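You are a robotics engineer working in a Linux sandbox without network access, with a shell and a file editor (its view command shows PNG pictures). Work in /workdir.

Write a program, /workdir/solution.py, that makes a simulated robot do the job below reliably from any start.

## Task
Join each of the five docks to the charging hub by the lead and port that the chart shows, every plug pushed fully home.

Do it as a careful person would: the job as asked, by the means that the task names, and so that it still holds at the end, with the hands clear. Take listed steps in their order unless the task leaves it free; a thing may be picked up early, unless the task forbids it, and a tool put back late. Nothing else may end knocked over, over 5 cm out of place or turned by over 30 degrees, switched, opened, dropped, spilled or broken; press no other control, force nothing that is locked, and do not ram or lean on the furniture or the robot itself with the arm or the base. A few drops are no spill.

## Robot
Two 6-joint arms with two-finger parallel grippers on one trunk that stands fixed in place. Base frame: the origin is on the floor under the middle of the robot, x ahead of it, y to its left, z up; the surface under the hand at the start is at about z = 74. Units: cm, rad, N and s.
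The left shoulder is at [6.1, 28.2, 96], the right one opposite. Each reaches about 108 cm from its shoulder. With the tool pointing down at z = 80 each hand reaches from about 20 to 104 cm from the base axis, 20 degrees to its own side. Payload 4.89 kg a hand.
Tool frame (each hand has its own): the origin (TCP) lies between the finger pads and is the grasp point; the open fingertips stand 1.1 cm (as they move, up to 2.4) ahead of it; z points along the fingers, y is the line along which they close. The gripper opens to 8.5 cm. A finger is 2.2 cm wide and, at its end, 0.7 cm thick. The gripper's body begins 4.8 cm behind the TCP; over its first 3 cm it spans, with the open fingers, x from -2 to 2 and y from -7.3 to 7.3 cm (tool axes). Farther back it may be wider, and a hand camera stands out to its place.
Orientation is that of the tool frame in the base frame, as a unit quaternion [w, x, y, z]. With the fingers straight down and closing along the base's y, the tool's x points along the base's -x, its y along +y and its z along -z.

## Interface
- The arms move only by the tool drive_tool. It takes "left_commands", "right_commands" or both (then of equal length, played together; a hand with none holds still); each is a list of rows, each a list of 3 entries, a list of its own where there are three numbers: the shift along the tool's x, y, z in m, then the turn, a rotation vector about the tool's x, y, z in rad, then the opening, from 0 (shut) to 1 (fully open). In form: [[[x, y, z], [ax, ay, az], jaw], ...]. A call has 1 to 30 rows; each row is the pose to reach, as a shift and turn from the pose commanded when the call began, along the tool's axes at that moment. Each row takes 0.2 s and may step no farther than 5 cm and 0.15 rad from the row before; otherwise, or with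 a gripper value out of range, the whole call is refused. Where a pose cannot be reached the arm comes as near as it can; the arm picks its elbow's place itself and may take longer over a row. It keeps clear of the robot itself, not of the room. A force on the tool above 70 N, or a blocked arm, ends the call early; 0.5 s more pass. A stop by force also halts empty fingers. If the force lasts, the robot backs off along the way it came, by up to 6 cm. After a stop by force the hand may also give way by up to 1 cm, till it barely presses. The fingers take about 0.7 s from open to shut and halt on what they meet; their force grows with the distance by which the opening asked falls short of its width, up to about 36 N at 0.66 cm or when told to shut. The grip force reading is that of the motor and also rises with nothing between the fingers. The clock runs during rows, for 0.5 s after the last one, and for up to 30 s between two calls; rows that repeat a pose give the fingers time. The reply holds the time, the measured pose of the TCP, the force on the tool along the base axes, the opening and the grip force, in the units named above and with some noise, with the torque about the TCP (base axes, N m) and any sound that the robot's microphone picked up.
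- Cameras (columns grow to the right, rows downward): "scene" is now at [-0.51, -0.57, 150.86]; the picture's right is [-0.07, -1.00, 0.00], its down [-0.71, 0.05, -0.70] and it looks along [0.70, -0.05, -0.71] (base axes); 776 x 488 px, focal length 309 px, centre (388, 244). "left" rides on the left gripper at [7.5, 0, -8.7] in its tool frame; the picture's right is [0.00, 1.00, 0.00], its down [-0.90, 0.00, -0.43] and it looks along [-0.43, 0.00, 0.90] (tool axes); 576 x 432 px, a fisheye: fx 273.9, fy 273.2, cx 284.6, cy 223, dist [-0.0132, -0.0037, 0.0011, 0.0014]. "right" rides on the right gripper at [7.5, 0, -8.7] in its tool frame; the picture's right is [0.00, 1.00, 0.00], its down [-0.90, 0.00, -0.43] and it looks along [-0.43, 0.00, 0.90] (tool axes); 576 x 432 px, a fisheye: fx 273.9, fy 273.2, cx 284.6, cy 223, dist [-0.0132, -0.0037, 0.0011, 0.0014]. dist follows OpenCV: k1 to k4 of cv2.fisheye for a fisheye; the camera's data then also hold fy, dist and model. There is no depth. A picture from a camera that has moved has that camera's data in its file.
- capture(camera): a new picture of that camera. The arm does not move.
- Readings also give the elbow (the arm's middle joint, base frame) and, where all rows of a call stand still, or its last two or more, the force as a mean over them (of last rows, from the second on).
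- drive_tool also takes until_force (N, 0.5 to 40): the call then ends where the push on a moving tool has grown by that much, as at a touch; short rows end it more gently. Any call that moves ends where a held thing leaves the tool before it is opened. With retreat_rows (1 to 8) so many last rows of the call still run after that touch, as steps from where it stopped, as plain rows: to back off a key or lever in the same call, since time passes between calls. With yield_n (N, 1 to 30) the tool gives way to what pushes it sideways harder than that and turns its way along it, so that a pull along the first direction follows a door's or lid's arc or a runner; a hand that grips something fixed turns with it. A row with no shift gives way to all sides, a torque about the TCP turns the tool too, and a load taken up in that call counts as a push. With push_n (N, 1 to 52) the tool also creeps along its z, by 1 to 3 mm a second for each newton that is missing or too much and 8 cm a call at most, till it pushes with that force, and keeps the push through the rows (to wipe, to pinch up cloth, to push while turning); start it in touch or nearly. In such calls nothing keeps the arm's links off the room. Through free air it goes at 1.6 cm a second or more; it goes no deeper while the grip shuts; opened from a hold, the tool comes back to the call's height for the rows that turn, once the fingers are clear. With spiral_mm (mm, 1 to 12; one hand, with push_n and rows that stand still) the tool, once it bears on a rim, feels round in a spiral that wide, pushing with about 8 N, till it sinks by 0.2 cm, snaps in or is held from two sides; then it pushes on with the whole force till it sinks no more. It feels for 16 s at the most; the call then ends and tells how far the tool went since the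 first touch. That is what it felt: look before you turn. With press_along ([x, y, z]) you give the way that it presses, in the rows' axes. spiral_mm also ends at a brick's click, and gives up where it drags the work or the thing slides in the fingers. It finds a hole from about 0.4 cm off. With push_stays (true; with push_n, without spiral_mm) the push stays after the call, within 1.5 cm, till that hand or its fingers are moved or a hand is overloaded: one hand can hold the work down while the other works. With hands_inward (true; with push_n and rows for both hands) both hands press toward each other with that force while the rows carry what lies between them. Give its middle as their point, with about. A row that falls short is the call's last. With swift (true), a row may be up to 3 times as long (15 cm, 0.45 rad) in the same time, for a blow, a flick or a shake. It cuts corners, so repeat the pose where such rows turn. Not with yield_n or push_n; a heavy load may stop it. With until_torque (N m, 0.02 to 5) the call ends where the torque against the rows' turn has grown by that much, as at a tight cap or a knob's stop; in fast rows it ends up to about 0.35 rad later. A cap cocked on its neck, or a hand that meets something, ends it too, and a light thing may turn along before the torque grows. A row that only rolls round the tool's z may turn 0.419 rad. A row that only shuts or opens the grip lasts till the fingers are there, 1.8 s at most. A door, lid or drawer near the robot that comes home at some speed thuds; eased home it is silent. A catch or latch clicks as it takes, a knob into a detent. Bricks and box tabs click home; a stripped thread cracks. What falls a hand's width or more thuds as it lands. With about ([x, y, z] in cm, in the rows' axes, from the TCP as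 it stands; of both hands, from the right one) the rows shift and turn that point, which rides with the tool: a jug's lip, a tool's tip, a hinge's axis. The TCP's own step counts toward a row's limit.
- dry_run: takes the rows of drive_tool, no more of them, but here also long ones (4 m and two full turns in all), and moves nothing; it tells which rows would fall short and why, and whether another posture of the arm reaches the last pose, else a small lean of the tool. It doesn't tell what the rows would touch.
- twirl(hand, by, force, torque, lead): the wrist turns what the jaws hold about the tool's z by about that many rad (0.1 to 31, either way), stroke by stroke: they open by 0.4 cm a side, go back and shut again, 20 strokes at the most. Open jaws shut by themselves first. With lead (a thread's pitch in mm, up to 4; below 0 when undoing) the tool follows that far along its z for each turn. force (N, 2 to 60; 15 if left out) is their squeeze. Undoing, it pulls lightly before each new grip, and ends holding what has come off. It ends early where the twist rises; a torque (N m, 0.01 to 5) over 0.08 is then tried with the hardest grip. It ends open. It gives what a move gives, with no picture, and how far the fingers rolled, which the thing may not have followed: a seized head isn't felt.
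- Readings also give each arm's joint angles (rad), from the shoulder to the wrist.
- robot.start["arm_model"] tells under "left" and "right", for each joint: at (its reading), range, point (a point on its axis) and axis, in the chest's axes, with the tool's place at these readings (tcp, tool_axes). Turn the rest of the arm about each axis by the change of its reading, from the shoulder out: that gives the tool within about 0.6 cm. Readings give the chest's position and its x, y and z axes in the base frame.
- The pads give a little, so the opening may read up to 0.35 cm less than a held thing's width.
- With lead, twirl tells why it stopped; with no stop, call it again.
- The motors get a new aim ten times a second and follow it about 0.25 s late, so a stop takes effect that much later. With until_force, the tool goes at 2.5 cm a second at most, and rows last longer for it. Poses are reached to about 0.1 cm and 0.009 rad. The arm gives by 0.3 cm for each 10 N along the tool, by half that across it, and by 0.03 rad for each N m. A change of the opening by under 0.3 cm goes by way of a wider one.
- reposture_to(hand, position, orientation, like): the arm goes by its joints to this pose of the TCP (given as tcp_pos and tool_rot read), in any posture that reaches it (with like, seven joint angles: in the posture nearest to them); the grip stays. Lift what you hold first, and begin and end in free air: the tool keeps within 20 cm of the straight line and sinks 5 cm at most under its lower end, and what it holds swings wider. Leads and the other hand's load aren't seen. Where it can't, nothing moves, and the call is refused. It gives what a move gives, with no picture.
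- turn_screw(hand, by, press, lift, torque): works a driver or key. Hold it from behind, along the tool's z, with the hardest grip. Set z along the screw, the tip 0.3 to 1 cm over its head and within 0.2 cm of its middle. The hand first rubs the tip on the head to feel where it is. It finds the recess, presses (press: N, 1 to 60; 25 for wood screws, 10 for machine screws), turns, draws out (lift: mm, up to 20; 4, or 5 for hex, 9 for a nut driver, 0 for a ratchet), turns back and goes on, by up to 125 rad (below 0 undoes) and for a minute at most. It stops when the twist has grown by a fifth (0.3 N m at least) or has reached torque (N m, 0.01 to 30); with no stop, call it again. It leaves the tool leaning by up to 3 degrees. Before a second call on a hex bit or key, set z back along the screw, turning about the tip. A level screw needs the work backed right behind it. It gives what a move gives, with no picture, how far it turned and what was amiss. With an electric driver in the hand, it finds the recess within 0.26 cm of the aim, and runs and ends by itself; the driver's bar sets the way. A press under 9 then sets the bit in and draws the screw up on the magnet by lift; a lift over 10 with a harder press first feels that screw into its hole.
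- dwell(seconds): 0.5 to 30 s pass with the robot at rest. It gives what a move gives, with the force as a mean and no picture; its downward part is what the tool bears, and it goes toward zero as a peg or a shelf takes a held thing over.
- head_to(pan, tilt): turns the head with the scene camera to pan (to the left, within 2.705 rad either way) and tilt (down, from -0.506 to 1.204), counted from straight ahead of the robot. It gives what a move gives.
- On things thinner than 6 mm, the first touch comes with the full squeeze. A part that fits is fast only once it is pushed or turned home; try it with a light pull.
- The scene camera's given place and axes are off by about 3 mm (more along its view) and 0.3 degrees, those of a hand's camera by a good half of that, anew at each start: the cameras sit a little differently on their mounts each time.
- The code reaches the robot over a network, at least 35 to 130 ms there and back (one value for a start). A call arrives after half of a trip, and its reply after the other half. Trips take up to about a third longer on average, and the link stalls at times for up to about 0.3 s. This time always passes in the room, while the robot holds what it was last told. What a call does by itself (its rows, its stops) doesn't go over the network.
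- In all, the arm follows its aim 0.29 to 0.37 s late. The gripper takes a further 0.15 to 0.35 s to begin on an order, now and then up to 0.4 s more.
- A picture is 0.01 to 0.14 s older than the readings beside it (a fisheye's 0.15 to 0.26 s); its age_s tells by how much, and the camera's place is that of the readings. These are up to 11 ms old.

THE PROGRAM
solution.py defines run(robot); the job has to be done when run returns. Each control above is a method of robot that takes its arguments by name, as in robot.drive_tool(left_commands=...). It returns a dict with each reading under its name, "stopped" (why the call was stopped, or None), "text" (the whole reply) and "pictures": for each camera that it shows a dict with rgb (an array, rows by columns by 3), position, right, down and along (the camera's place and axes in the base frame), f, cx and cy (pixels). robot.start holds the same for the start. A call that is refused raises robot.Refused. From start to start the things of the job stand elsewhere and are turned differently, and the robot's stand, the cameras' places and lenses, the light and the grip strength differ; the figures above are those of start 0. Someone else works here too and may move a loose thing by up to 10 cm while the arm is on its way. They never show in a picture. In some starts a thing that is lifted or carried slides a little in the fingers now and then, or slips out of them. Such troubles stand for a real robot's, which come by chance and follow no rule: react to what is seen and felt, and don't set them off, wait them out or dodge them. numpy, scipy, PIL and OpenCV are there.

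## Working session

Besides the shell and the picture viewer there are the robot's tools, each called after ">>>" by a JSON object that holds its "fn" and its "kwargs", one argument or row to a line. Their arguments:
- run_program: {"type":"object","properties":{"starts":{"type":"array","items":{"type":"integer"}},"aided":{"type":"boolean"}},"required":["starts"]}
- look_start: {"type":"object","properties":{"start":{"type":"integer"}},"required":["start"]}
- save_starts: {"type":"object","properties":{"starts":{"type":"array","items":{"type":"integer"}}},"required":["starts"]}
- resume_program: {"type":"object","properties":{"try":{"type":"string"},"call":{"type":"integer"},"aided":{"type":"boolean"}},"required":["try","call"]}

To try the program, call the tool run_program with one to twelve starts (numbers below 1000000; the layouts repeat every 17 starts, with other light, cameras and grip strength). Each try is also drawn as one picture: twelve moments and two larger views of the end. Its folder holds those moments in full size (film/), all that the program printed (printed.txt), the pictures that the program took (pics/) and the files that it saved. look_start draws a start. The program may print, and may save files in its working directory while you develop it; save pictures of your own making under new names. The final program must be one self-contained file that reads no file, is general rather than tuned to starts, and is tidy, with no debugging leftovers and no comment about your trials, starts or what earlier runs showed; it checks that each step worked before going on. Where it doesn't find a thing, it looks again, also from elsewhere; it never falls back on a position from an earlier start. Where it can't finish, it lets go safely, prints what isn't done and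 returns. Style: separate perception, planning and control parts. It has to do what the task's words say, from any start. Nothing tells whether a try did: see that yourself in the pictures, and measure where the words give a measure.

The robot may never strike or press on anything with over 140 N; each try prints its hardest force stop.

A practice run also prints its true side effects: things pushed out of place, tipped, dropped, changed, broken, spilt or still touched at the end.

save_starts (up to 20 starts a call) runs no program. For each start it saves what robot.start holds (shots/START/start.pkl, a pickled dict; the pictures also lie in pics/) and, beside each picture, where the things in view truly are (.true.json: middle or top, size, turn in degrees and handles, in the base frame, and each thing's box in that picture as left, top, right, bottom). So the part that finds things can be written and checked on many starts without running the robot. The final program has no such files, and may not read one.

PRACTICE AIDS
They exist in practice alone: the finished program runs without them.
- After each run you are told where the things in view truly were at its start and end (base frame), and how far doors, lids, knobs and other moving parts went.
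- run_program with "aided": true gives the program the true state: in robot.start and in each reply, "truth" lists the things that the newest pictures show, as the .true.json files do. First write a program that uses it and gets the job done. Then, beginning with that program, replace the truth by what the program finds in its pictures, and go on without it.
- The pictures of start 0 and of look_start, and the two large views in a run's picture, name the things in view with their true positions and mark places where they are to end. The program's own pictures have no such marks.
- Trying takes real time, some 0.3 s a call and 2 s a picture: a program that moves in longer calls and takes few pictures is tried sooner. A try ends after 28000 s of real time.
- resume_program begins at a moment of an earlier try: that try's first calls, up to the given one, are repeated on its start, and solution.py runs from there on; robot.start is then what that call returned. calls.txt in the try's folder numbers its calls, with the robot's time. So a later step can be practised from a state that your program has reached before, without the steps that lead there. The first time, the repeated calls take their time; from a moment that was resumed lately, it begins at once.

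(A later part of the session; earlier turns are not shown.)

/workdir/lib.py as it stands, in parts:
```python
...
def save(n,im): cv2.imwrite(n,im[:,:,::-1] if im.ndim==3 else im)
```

View /workdir/v/a.png

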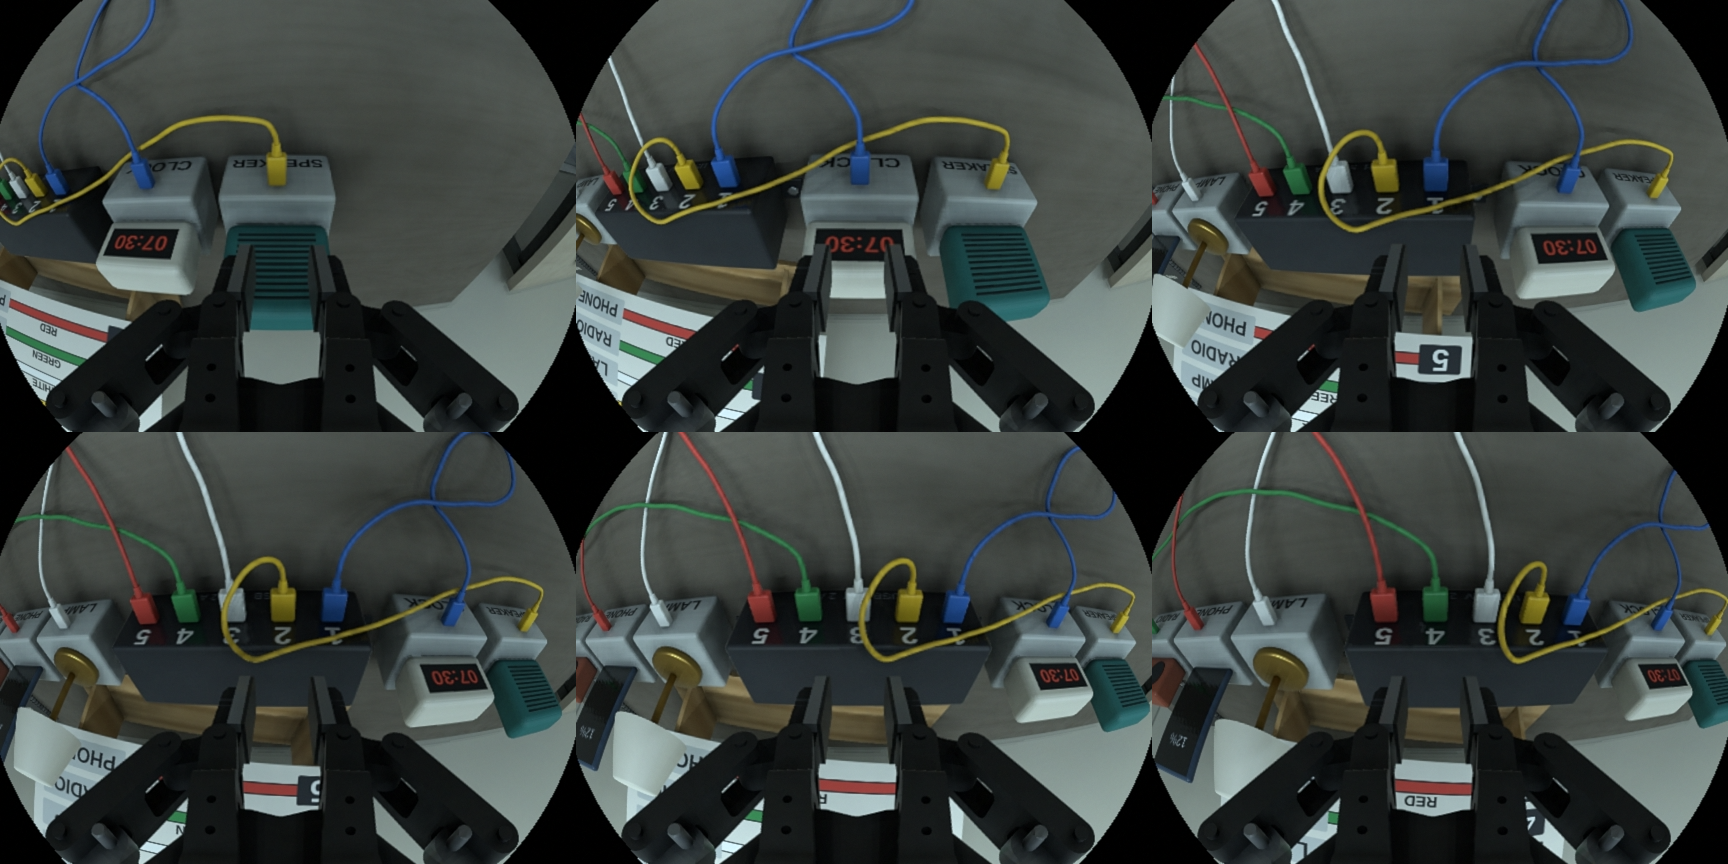

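>>> {"fn": "run_program", "kwargs": {
  "starts": [231,232,233,235,226,228,248,249,250,252,243,236]
}}

```text
start 231: the program ran to its end; ended at 886 s after 524 calls; force stops 0; side effects: none; picture: runs/032_start231/film.png
truly, at the start (base frame, cm): yellow lead middle [58.3, 18.5, 74.2]; yellow wide plug middle [69.3, 24.5, 74.4], turned -80.0 degrees; yellow small plug middle [70.5, 16.6, 74.4], turned -80.0 degrees; blue lead middle [58.5, 31.5, 74.2]; blue wide plug middle [68.0, 39.6, 74.4], turned -68.0 degrees; blue small plug middle [70.8, 32.1, 74.4], turned -68.0 degrees; white lead middle [63.9, 1.3, 74.2]; white wide plug middle [75.6, 5.6, 74.4], turned -89.0 degrees; white small plug middle [75.7, -2.4, 74.4], turned -89.0 degrees; red lead middle [57.1, 4.2, 74.3]; red wide plug middle [69.4, 6.9, 74.4], turned -96.0 degrees; red small plug middle [68.1, -1.0, 74.4], turned -96.0 degrees; green lead middle [48.7, -19.7, 74.2]; green wide plug middle [61.2, -19.4, 74.4], turned -107.0 degrees; green small plug middle [58.7, -27.0, 74.4], turned -107.0 degrees
truly, at the end (base frame, cm): yellow lead middle [69.3, 25.4, 77.3]; yellow wide plug middle [78.7, 13.6, 78.0], turned -90.0 degrees; yellow small plug middle [78.6, 38.0, 78.0], turned -90.0 degrees; blue lead middle [67.5, 23.0, 76.9]; blue wide plug middle [78.7, 17.2, 78.0], turned -90.0 degrees; blue small plug middle [78.6, 27.5, 78.0], turned 90.0 degrees; white lead middle [67.6, 1.2, 75.9]; white wide plug middle [78.7, 10.0, 78.0], turned -90.0 degrees; white small plug middle [78.6, -7.5, 78.0], turned -90.0 degrees; red lead middle [67.9, -7.5, 75.9]; red wide plug middle [78.7, 2.8, 78.0], turned -90.0 degrees; red small plug middle [78.6, -17.5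, 78.0], turned -90.0 degrees; green lead middle [71.5, -10.4, 77.1]; green wide plug middle [78.7, 6.4, 78.0], turned -90.0 degrees; green small plug middle [78.6, -27.5, 78.0], turned -90.0 degrees

start 232: the program ran to its end; ended at 875 s after 506 calls; force stops 0; side effects: none; picture: runs/032_start232/film.png
truly, at the start (base frame, cm): yellow lead middle [50.6, 13.6, 74.3]; yellow wide plug middle [63.3, 17.7, 74.4], turned -86.0 degrees; yellow small plug middle [61.5, 10.0, 74.4], turned -87.0 degrees; blue lead middle [58.0, 31.2, 74.2]; blue wide plug middle [70.0, 34.8, 74.4], turned -92.0 degrees; blue small plug middle [69.5, 26.8, 74.4], turned -92.0 degrees; white lead middle [51.8, -17.6, 74.2]; white wide plug middle [61.8, -10.1, 74.4], turned -72.0 degrees; white small plug middle [64.2, -17.7, 74.4], turned -72.0 degrees; red lead middle [57.6, 10.5, 74.2]; red wide plug middle [70.5, 12.0, 74.4], turned -101.0 degrees; red small plug middle [67.8, 4.2, 74.4], turned -98.0 degrees; green lead middle [52.0, -30.6, 74.2]; green wide plug middle [64.0, -27.0, 74.4], turned -92.0 degrees; green small plug middle [63.6, -34.9, 74.4], turned -92.0 degrees
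truly, at the end (base frame, cm): yellow lead middle [65.9, 20.7, 76.9]; yellow wide plug middle [73.7, 8.6, 78.0], turned -90.0 degrees; yellow small plug middle [73.6, 33.0, 78.0], turned -90.0 degrees; blue lead middle [63.5, 17.9, 76.0]; blue wide plug middle [73.7, 12.2, 78.0], turned -90.0 degrees; blue small plug middle [73.6, 22.5, 78.0], turned -90.0 degrees; white lead middle [62.6, -4.1, 76.0]; white wide plug middle [73.7, 5.0, 78.0], turned -90.0 degrees; white small plug middle [73.6, -12.5, 78.0], turned -90.0 degrees; red lead middle [63.1, -12.7, 75.9]; red wide plug middle [73.7, -2.2, 78.0], turned -90.0 degrees; red small plug middle [73.6, -22.5, 78.0], turned -90.0 degrees; green lead middle [66.3, -15.5, 77.2]; green wide plug middle [73.7, 1.4, 78.0], turned -90.0 degrees; green small plug middle [73.6, -32.5, 78.0], turned -90.0 degrees

start 233: the program ran to its end; ended at 741 s after 434 calls; force stops 0; side effects: none; picture: runs/032_start233/film.png
truly, at the start (base frame, cm): yellow lead middle [63.2, 12.3, 74.3]; yellow wide plug middle [75.5, 14.3, 74.4], turned -99.0 degrees; yellow small plug middle [74.1, 6.5, 74.4], turned -101.0 degrees; blue lead middle [65.0, 21.1, 74.3]; blue wide plug middle [76.9, 26.8, 74.4], turned -80.0 degrees; blue small plug middle [76.1, 19.7, 74.4], turned -73.0 degrees; white lead middle [60.6, -15.1, 74.2]; white wide plug middle [73.0, -16.0, 74.4], turned -113.0 degrees; white small plug middle [69.8, -23.3, 74.4], turned -113.0 degrees; red lead middle [67.2, -9.1, 74.2]; red wide plug middle [77.3, -5.8, 74.4], turned -72.0 degrees; red small plug middle [79.7, -13.4, 74.4], turned -72.0 degrees; green lead middle [67.6, -40.8, 74.2]; green wide plug middle [76.8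, -32.4, 74.4], turned -66.0 degrees; green small plug middle [79.9, -39.7, 74.4], turned -66.0 degrees
truly, at the end (base frame, cm): yellow lead middle [76.2, 15.4, 76.3]; yellow wide plug middle [83.7, 3.6, 78.0], turned -90.0 degrees; yellow small plug middle [83.6, 28.0, 78.0], turned -90.0 degrees; blue lead middle [73.9, 10.3, 76.1]; blue wide plug middle [83.7, 7.2, 78.0], turned -90.0 degrees; blue small plug middle [83.6, 17.5, 78.0], turned -89.0 degrees; white lead middle [72.6, -8.8, 75.9]; white wide plug middle [83.7, 0.1, 78.0], turned -90.0 degrees; white small plug middle [83.6, -17.4, 78.0], turned -90.0 degrees; red lead middle [73.3, -15.5, 76.1]; red wide plug middle [83.7, -7.1, 78.0], turned -90.0 degrees; red small plug middle [83.6, -27.4, 78.0], turned -90.0 degrees; green lead middle [76.4, -20.5, 77.1]; green wide plug middle [83.7, -3.5, 78.0], turned -90.0 degrees; green small plug middle [83.6, -37.5, 78.0], turned -90.0 degrees

start 235: the program ran to its end; ended at 731 s after 421 calls; force stops 0; side effects: none; picture: runs/032_start235/film.png
truly, at the start (base frame, cm): yellow lead middle [60.4, 13.0, 74.2]; yellow wide plug middle [70.3, 20.6, 74.4], turned -71.0 degrees; yellow small plug middle [72.8, 13.0, 74.4], turned -71.0 degrees; blue lead middle [58.1, 28.0, 74.2]; blue wide plug middle [68.6, 34.7, 74.4], turned -76.0 degrees; blue small plug middle [70.4, 26.8, 74.4], turned -76.0 degrees; white lead middle [55.7, -6.7, 74.3]; white wide plug middle [67.1, -1.3, 74.4], turned -86.0 degrees; white small plug middle [67.8, -9.4, 74.4], turned -82.0 degrees; red lead middle [61.5, 0.5, 74.2]; red wide plug middle [73.0, 5.2, 74.4], turned -85.0 degrees; red small plug middle [73.5, -2.8, 74.4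], turned -85.0 degrees; green lead middle [61.7, -34.5, 74.2]; green wide plug middle [71.8, -27.2, 74.4], turned -73.0 degrees; green small plug middle [74.0, -34.8, 74.4], turned -73.0 degrees
truly, at the end (base frame, cm): yellow lead middle [70.9, 20.8, 76.2]; yellow wide plug middle [78.7, 8.6, 78.0], turned -90.0 degrees; yellow small plug middle [78.6, 33.0, 78.0], turned -90.0 degrees; blue lead middle [69.5, 14.4, 76.1]; blue wide plug middle [78.7, 12.2, 78.0], turned -90.0 degrees; blue small plug middle [78.6, 22.5, 78.0], turned -90.0 degrees; white lead middle [68.1, -6.0, 75.9]; white wide plug middle [78.7, 5.0, 78.0], turned -90.0 degrees; white small plug middle [78.6, -12.5, 78.0], turned -90.0 degrees; red lead middle [68.3, -10.4, 76.0]; red wide plug middle [78.7, -2.2, 78.0], turned -90.0 degrees; red small plug middle [78.6, -22.4, 78.0], turned -91.0 degrees; green lead middle [71.3, -15.4, 77.1]; green wide plug middle [78.7, 1.4, 77.9], turned -90.0 degrees; green small plug middle [78.6, -32.4, 78.0], turned -91.0 degrees

start 226: the program ran to its end; ended at 774 s after 451 calls; force stops 0; side effects: none; picture: runs/032_start226/film.png
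truly, at the start (base frame, cm): yellow lead middle [55.8, 9.0, 74.4]; yellow wide plug middle [65.8, 16.0, 74.5], turned -74.0 degrees; yellow small plug middle [68.4, 8.5, 74.5], turned -75.0 degrees; blue lead middle [59.8, 37.7, 74.2]; blue wide plug middle [72.3, 36.9, 74.4], turned -113.0 degrees; blue small plug middle [69.1, 29.5, 74.4], turned -113.0 degrees; white lead middle [61.2, -10.1, 74.2]; white wide plug middle [73.7, -9.1, 74.4], turned -104.0 degrees; white small plug middle [71.6, -16.8, 74.4], turned -104.0 degrees; red lead middle [62.2, 11.1, 74.2]; red wide plug middle [74.7, 10.7, 74.4], turned -111.0 degrees; red small plug middle [71.7, 3.2, 74.4], turned -111.0 degrees; green lead middle [52.7, -37.1, 74.2]; green wide plug middle [59.5, -26.6, 74.4], turned -52.0 degrees; green small plug middle [64.3, -33.0, 74.4], turned -52.0 degrees
truly, at the end (base frame, cm): yellow lead middle [69.9, 21.8, 77.5]; yellow wide plug middle [78.7, 8.6, 78.0], turned -90.0 degrees; yellow small plug middle [78.6, 33.0, 78.0], turned -90.0 degrees; blue lead middle [68.5, 17.9, 76.0]; blue wide plug middle [78.7, 12.2, 78.0], turned -90.0 degrees; blue small plug middle [78.6, 22.5, 78.0], turned -90.0 degrees; white lead middle [67.6, -3.6, 76.0]; white wide plug middle [78.7, 5.0, 78.0], turned -90.0 degrees; white small plug middle [78.6, -12.5, 78.0], turned -90.0 degrees; red lead middle [68.1, -12.2, 75.8]; red wide plug middle [78.7, -2.2, 78.0], turned -90.0 degrees; red small plug middle [78.6, -22.5, 78.0], turned -90.0 degrees; green lead middle [71.4, -15.5, 77.0]; green wide plug middle [78.7, 1.4, 78.0], turned -90.0 degrees; green small plug middle [78.6, -32.5, 78.0], turned -90.0 degrees

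start 228: the program ran to its end; ended at 722 s after 413 calls; force stops 0; side effects: none; picture: runs/032_start228/film.png
truly, at the start (base frame, cm): yellow lead middle [57.8, 17.9, 74.2]; yellow wide plug middle [70.3, 18.8, 74.4], turned -104.0 degrees; yellow small plug middle [68.2, 11.1, 74.4], turned -104.0 degrees; blue lead middle [52.3, 30.6, 74.2]; blue wide plug middle [64.5, 33.4, 74.4], turned -96.0 degrees; blue small plug middle [63.6, 25.5, 74.4], turned -96.0 degrees; white lead middle [51.4, -6.3, 74.2]; white wide plug middle [62.2, -0.1, 74.4], turned -79.0 degrees; white small plug middle [63.7, -8.0, 74.4], turned -79.0 degrees; red lead middle [63.4, 3.3, 74.4]; red wide plug middle [75.8, 3.9, 74.4], turned -107.0 degrees; red small plug middle [73.3, -3.7, 74.4], turned -107.0 degrees; green lead middle [49.3, -17.3, 74.2]; green wide plug middle [61.8, -16.3, 74.4], turned -104.0 degrees; green small plug middle [59.7, -24.0, 74.4], turned -104.0 degrees
truly, at the end (base frame, cm): yellow lead middle [68.8, 20.3, 76.2]; yellow wide plug middle [78.7, 8.6, 78.0], turned 90.0 degrees; yellow small plug middle [78.6, 33.0, 78.0], turned -90.0 degrees; blue lead middle [68.4, 16.8, 76.2]; blue wide plug middle [78.7, 12.2, 78.0], turned -90.0 degrees; blue small plug middle [78.6, 22.5, 78.0], turned -90.0 degrees; white lead middle [67.9, -2.8, 76.0]; white wide plug middle [78.7, 5.0, 78.0], turned -90.0 degrees; white small plug middle [78.6, -12.5, 78.0], turned -90.0 degrees; red lead middle [67.9, -12.7, 76.0]; red wide plug middle [78.7, -2.2, 78.0], turned -90.0 degrees; red small plug middle [78.6, -22.5, 78.0], turned -90.0 degrees; green lead middle [71.4, -15.5, 77.2]; green wide plug middle [78.7, 1.4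, 78.0], turned -90.0 degrees; green small plug middle [78.6, -32.5, 78.1], turned -90.0 degrees

start 248: the program ran to its end; ended at 919 s after 547 calls; force stops 0; side effects: none; picture: runs/032_start248/film.png
truly, at the start (base frame, cm): yellow lead middle [58.3, 18.5, 74.2]; yellow wide plug middle [69.3, 24.5, 74.4], turned -80.0 degrees; yellow small plug middle [70.5, 16.6, 74.4], turned -80.0 degrees; blue lead middle [58.4, 31.5, 74.2]; blue wide plug middle [68.0, 39.6, 74.4], turned -68.0 degrees; blue small plug middle [70.8, 32.1, 74.4], turned -68.0 degrees; white lead middle [63.9, 1.4, 74.2]; white wide plug middle [75.6, 5.6, 74.4], turned -89.0 degrees; white small plug middle [75.7, -2.4, 74.4], turned -89.0 degrees; red lead middle [57.1, 4.2, 74.3]; red wide plug middle [69.4, 6.9, 74.4], turned -96.0 degrees; red small plug middle [68.1, -1.0, 74.4], turned -96.0 degrees; green lead middle [48.7, -19.7, 74.2]; green wide plug middle [61.2, -19.4, 74.4], turned -107.0 degrees; green small plug middle [58.7, -27.0, 74.4], turned -107.0 degrees
truly, at the end (base frame, cm): yellow lead middle [77.2, 21.6, 78.9]; yellow wide plug middle [78.7, 13.6, 78.0], turned -90.0 degrees; yellow small plug middle [78.6, 38.0, 78.0], turned -90.0 degrees; blue lead middle [67.6, 23.7, 76.9]; blue wide plug middle [78.7, 17.2, 78.0], turned -90.0 degrees; blue small plug middle [78.6, 27.5, 78.0], turned 90.0 degrees; white lead middle [67.6, 1.4, 76.0]; white wide plug middle [78.7, 10.0, 78.0], turned -90.0 degrees; white small plug middle [78.6, -7.5, 78.0], turned -90.0 degrees; red lead middle [67.9, -7.5, 75.9]; red wide plug middle [78.7, 2.8, 78.0], turned -90.0 degrees; red small plug middle [78.6, -17.4, 78.0], turned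 -90.0 degrees; green lead middle [71.3, -10.5, 77.2]; green wide plug middle [78.7, 6.4, 78.0], turned -90.0 degrees; green small plug middle [78.6, -27.4, 78.0], turned -90.0 degrees

start 249: the program ran to its end; ended at 884 s after 534 calls; force stops 0; side effects: none; picture: runs/032_start249/film.png
truly, at the start (base frame, cm): yellow lead middle [50.6, 13.6, 74.3]; yellow wide plug middle [63.3, 17.7, 74.4], turned -86.0 degrees; yellow small plug middle [61.5, 10.0, 74.4], turned -87.0 degrees; blue lead middle [58.0, 31.2, 74.2]; blue wide plug middle [70.0, 34.8, 74.4], turned -92.0 degrees; blue small plug middle [69.5, 26.8, 74.4], turned -92.0 degrees; white lead middle [51.8, -17.6, 74.2]; white wide plug middle [61.8, -10.1, 74.4], turned -72.0 degrees; white small plug middle [64.2, -17.7, 74.4], turned -72.0 degrees; red lead middle [57.6, 10.5, 74.2]; red wide plug middle [70.5, 12.0, 74.4], turned -101.0 degrees; red small plug middle [67.8, 4.2, 74.4], turned -98.0 degrees; green lead middle [52.0, -30.6, 74.2]; green wide plug middle [64.0, -27.0, 74.4], turned -92.0 degrees; green small plug middle [63.6, -34.9, 74.4], turned -92.0 degrees; charging chart middle [96.6, 10.2, 92.9], turned -83.0 degrees
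truly, at the end (base frame, cm): yellow lead middle [70.0, 17.3, 78.0]; yellow wide plug middle [73.7, 8.6, 78.0], turned -90.0 degrees; yellow small plug middle [73.6, 33.0, 78.0], turned 90.0 degrees; blue lead middle [63.4, 17.9, 76.1]; blue wide plug middle [73.7, 12.2, 78.0], turned -90.0 degrees; blue small plug middle [73.6, 22.5, 78.0], turned -90.0 degrees; white lead middle [62.6, -3.4, 76.0]; white wide plug middle [73.7, 5.0, 78.0], turned -90.0 degrees; white small plug middle [73.6, -12.5, 78.0], turned -90.0 degrees; red lead middle [69.7, -6.6, 77.4]; red wide plug middle [73.7, -2.2, 78.0], turned -90.0 degrees; red small plug middle [73.6, -22.5, 77.9], turned -91.0 degrees; green lead middle [66.5, -15.5, 77.1]; green wide plug middle [73.7, 1.4, 78.0], turned -90.0 degrees; green small plug middle [73.6, -32.5, 78.0], turned -90.0 degrees

start 250: the program ran to its end; ended at 829 s after 490 calls; force stops 0; side effects: none; picture: runs/032_start250/film.png
truly, at the start (base frame, cm): yellow lead middle [63.2, 12.3, 74.3]; yellow wide plug middle [75.5, 14.3, 74.4], turned -99.0 degrees; yellow small plug middle [74.1, 6.5, 74.4], turned -101.0 degrees; blue lead middle [65.0, 21.1, 74.3]; blue wide plug middle [76.9, 26.8, 74.4], turned -80.0 degrees; blue small plug middle [76.1, 19.7, 74.4], turned -73.0 degrees; white lead middle [60.6, -15.1, 74.2]; white wide plug middle [73.0, -16.0, 74.4], turned -113.0 degrees; white small plug middle [69.8, -23.3, 74.4], turned -113.0 degrees; red lead middle [67.2, -9.1, 74.2]; red wide plug middle [77.3, -5.8, 74.4], turned -72.0 degrees; red small plug middle [79.7, -13.4, 74.4], turned -72.0 degrees; green lead middle [67.6, -40.8, 74.2]; green wide plug middle [76.8, -32.4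, 74.4], turned -66.0 degrees; green small plug middle [79.9, -39.7, 74.4], turned -66.0 degrees
truly, at the end (base frame, cm): yellow lead middle [76.3, 15.5, 76.2]; yellow wide plug middle [83.7, 3.6, 78.0], turned -90.0 degrees; yellow small plug middle [83.6, 28.0, 78.0], turned -90.0 degrees; blue lead middle [73.5, 11.5, 76.1]; blue wide plug middle [83.7, 7.2, 78.0], turned -90.0 degrees; blue small plug middle [83.6, 17.5, 78.0], turned -90.0 degrees; white lead middle [72.6, -8.8, 75.9]; white wide plug middle [83.7, 0.1, 78.0], turned -90.0 degrees; white small plug middle [83.6, -17.4, 78.0], turned -90.0 degrees; red lead middle [73.3, -15.5, 76.1]; red wide plug middle [83.7, -7.1, 78.0], turned -90.0 degrees; red small plug middle [83.6, -27.5, 78.0], turned -90.0 degrees; green lead middle [76.4, -20.5, 77.1]; green wide plug middle [83.7, -3.6, 78.0], turned -90.0 degrees; green small plug middle [83.6, -37.5, 78.0], turned -90.0 degrees

start 252: the program ran to its end; ended at 764 s after 467 calls; force stops 0; side effects: none; picture: runs/032_start252/film.png
truly, at the start (base frame, cm): yellow lead middle [60.4, 13.0, 74.2]; yellow wide plug middle [70.3, 20.6, 74.4], turned -71.0 degrees; yellow small plug middle [72.8, 13.0, 74.4], turned -71.0 degrees; blue lead middle [58.1, 28.0, 74.2]; blue wide plug middle [68.6, 34.7, 74.4], turned -76.0 degrees; blue small plug middle [70.4, 26.8, 74.4], turned -76.0 degrees; white lead middle [55.7, -6.7, 74.3]; white wide plug middle [67.1, -1.3, 74.4], turned -86.0 degrees; white small plug middle [67.8, -9.4, 74.4], turned -82.0 degrees; red lead middle [61.5, 0.5, 74.2]; red wide plug middle [73.0, 5.2, 74.4], turned -85.0 degrees; red small plug middle [73.5, -2.8, 74.4], turned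 -85.0 degrees; green lead middle [61.7, -34.5, 74.2]; green wide plug middle [71.8, -27.2, 74.4], turned -73.0 degrees; green small plug middle [74.0, -34.8, 74.4], turned -73.0 degrees
truly, at the end (base frame, cm): yellow lead middle [71.4, 20.6, 76.3]; yellow wide plug middle [78.7, 8.6, 78.1], turned -90.0 degrees; yellow small plug middle [78.6, 33.0, 78.0], turned -90.0 degrees; blue lead middle [68.9, 15.6, 76.1]; blue wide plug middle [78.7, 12.2, 78.0], turned -90.0 degrees; blue small plug middle [78.6, 22.5, 78.0], turned -90.0 degrees; white lead middle [68.1, -6.1, 75.9]; white wide plug middle [78.7, 5.0, 78.0], turned -90.0 degrees; white small plug middle [78.6, -12.5, 78.0], turned -90.0 degrees; red lead middle [68.3, -10.5, 76.1]; red wide plug middle [78.7, -2.2, 78.0], turned -90.0 degrees; red small plug middle [78.6, -22.5, 78.0], turned -90.0 degrees; green lead middle [71.4, -15.5, 77.2]; green wide plug middle [78.7, 1.4, 78.0], turned -90.0 degrees; green small plug middle [78.6, -32.5, 78.0], turned -90.0 degrees

start 243: the program ran to its end; ended at 861 s after 479 calls; force stops 0; side effects: none; picture: runs/032_start243/film.png
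truly, at the start (base frame, cm): yellow lead middle [55.8, 9.0, 74.4]; yellow wide plug middle [65.8, 16.0, 74.5], turned -74.0 degrees; yellow small plug middle [68.4, 8.5, 74.5], turned -75.0 degrees; blue lead middle [59.8, 37.7, 74.2]; blue wide plug middle [72.3, 36.9, 74.4], turned -113.0 degrees; blue small plug middle [69.1, 29.5, 74.4], turned -113.0 degrees; white lead middle [61.2, -10.1, 74.2]; white wide plug middle [73.7, -9.1, 74.4], turned -104.0 degrees; white small plug middle [71.6, -16.8, 74.4], turned -104.0 degrees; red lead middle [62.2, 11.1, 74.2]; red wide plug middle [74.7, 10.7, 74.4], turned -111.0 degrees; red small plug middle [71.7, 3.2, 74.4], turned -111.0 degrees; green lead middle [52.7, -37.1, 74.2]; green wide plug middle [59.5, -26.6, 74.4], turned -52.0 degrees; green small plug middle [64.3, -33.0, 74.4], turned -52.0 degrees
truly, at the end (base frame, cm): yellow lead middle [69.2, 21.0, 77.5]; yellow wide plug middle [78.7, 8.6, 78.0], turned -90.0 degrees; yellow small plug middle [78.6, 33.0, 78.0], turned -90.0 degrees; blue lead middle [68.6, 18.4, 76.0]; blue wide plug middle [78.7, 12.2, 78.0], turned -90.0 degrees; blue small plug middle [78.6, 22.5, 78.0], turned -90.0 degrees; white lead middle [67.6, -3.7, 76.0]; white wide plug middle [78.7, 5.0, 78.0], turned -90.0 degrees; white small plug middle [78.6, -12.5, 78.0], turned -90.0 degrees; red lead middle [68.1, -12.0, 75.8]; red wide plug middle [78.7, -2.2, 78.0], turned -90.0 degrees; red small plug middle [78.6, -22.5, 78.0], turned -90.0 degrees; green lead middle [71.4, -15.5, 77.1]; green wide plug middle [78.7, 1.4, 78.0], turned -90.0 degrees; green small plug middle [78.6, -32.5, 78.0], turned -90.0 degrees

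start 236: the program ran to its end; ended at 704 s after 402 calls; force stops 0; side effects: none; picture: runs/032_start236/film.png
truly, at the start (base frame, cm): yellow lead middle [61.4, 19.7, 74.3]; yellow wide plug middle [72.6, 26.1, 74.4], turned -80.0 degrees; yellow small plug middle [73.3, 17.8, 74.5], turned -77.0 degrees; blue lead middle [60.7, 30.8, 74.2]; blue wide plug middle [68.9, 40.3, 74.4], turned -59.0 degrees; blue small plug middle [72.8, 33.3, 74.4], turned -59.0 degrees; white lead middle [54.7, -13.0, 74.2]; white wide plug middle [65.5, -6.6, 74.4], turned -78.0 degrees; white small plug middle [67.0, -14.5, 74.4], turned -78.0 degrees; red lead middle [61.3, 17.4, 74.4]; red wide plug middle [73.7, 11.6, 74.4], turned -123.0 degrees; red small plug middle [66.0, 7.0, 74.4], turned -130.0 degrees; green lead middle [53.4, -23.1, 74.2]; green wide plug middle [65.6, -20.4, 74.4], turned -97.0 degrees; green small plug middle [64.6, -28.4, 74.4], turned -97.0 degrees
truly, at the end (base frame, cm): yellow lead middle [69.8, 26.9, 77.4]; yellow wide plug middle [78.7, 13.6, 78.0], turned -90.0 degrees; yellow small plug middle [78.6, 38.0, 77.9], turned -90.0 degrees; blue lead middle [68.4, 22.9, 76.0]; blue wide plug middle [78.7, 17.2, 78.0], turned -90.0 degrees; blue small plug middle [78.6, 27.5, 78.0], turned -90.0 degrees; white lead middle [68.1, -1.0, 76.1]; white wide plug middle [78.7, 10.0, 78.0], turned -90.0 degrees; white small plug middle [78.6, -7.5, 78.0], turned -90.0 degrees; red lead middle [68.3, -5.8, 76.1]; red wide plug middle [78.7, 2.8, 78.0], turned -90.0 degrees; red small plug middle [78.6, -17.5, 78.0], turned -90.0 degrees; green lead middle [71.4, -10.6, 77.2]; green wide plug middle [78.7, 6.4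, 78.0], turned -90.0 degrees; green small plug middle [78.6, -27.5, 78.0], turned -90.0 degrees
```

```bash
cd /workdir; cat runs/032_*/printed.txt | wc -c; for r in runs/03[012]_*; do cmp -s $r/solution.py solution.py || echo differs $r; done; grep -n "#" solution.py | grep -v -- "-----" | cut -c1-90; python3 - <<'P'
import glob
from PIL import Image
fs=sorted(glob.glob('runs/032_start249/pics/*.png'))[-10:]
ims=[Image.open(fs[i]).convert('RGB') for i in (0,2,4,6,8,9)]
W,H=ims[0].size
m=Image.new('RGB',(W*3,H*2))
for i,im in enumerate(ims): m.paste(im,((i%3)*W,(i//3)*H))
m.save('v/a.png')
P
```

```text
0
20:# Dimensions and geometry
203:# Perception: the hub and the docks
392:# Perception: the chart
512:# Perception: the leads and their plugs
890:# Planning
1214:# Control: the hands
1323:# The job
1366:    # Finding the ports and reading the chart
1408:    # Choosing a plug
1515:    # Taking a plug
1570:    # Plugging in
1635:    # Checking
1684:    # The course of the work
```

View /workdir/v/a.png

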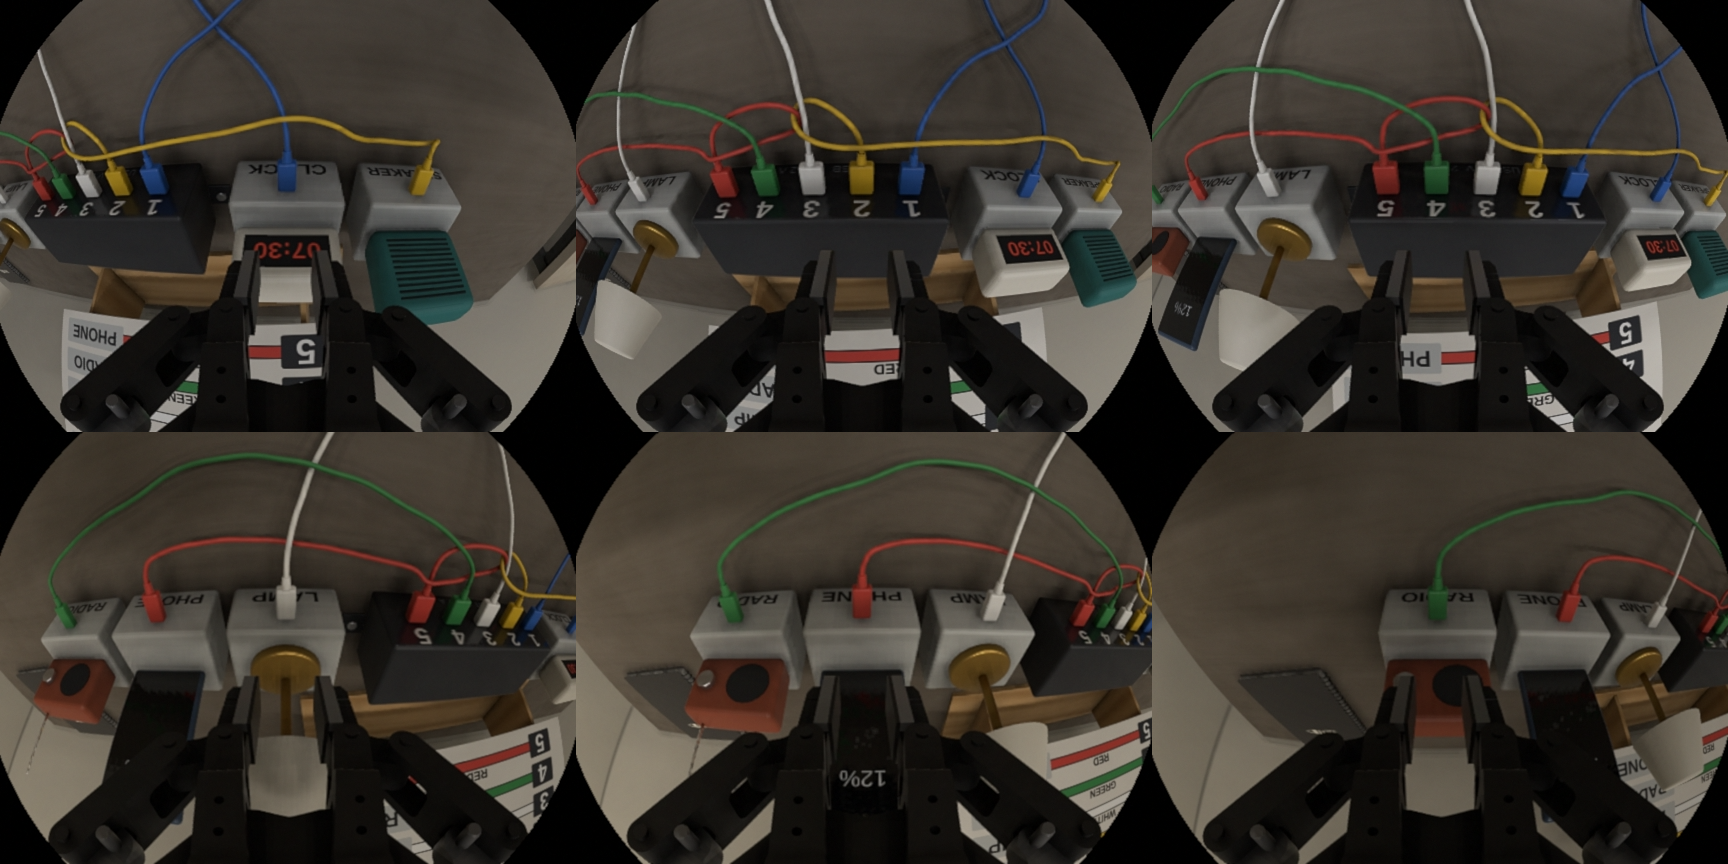

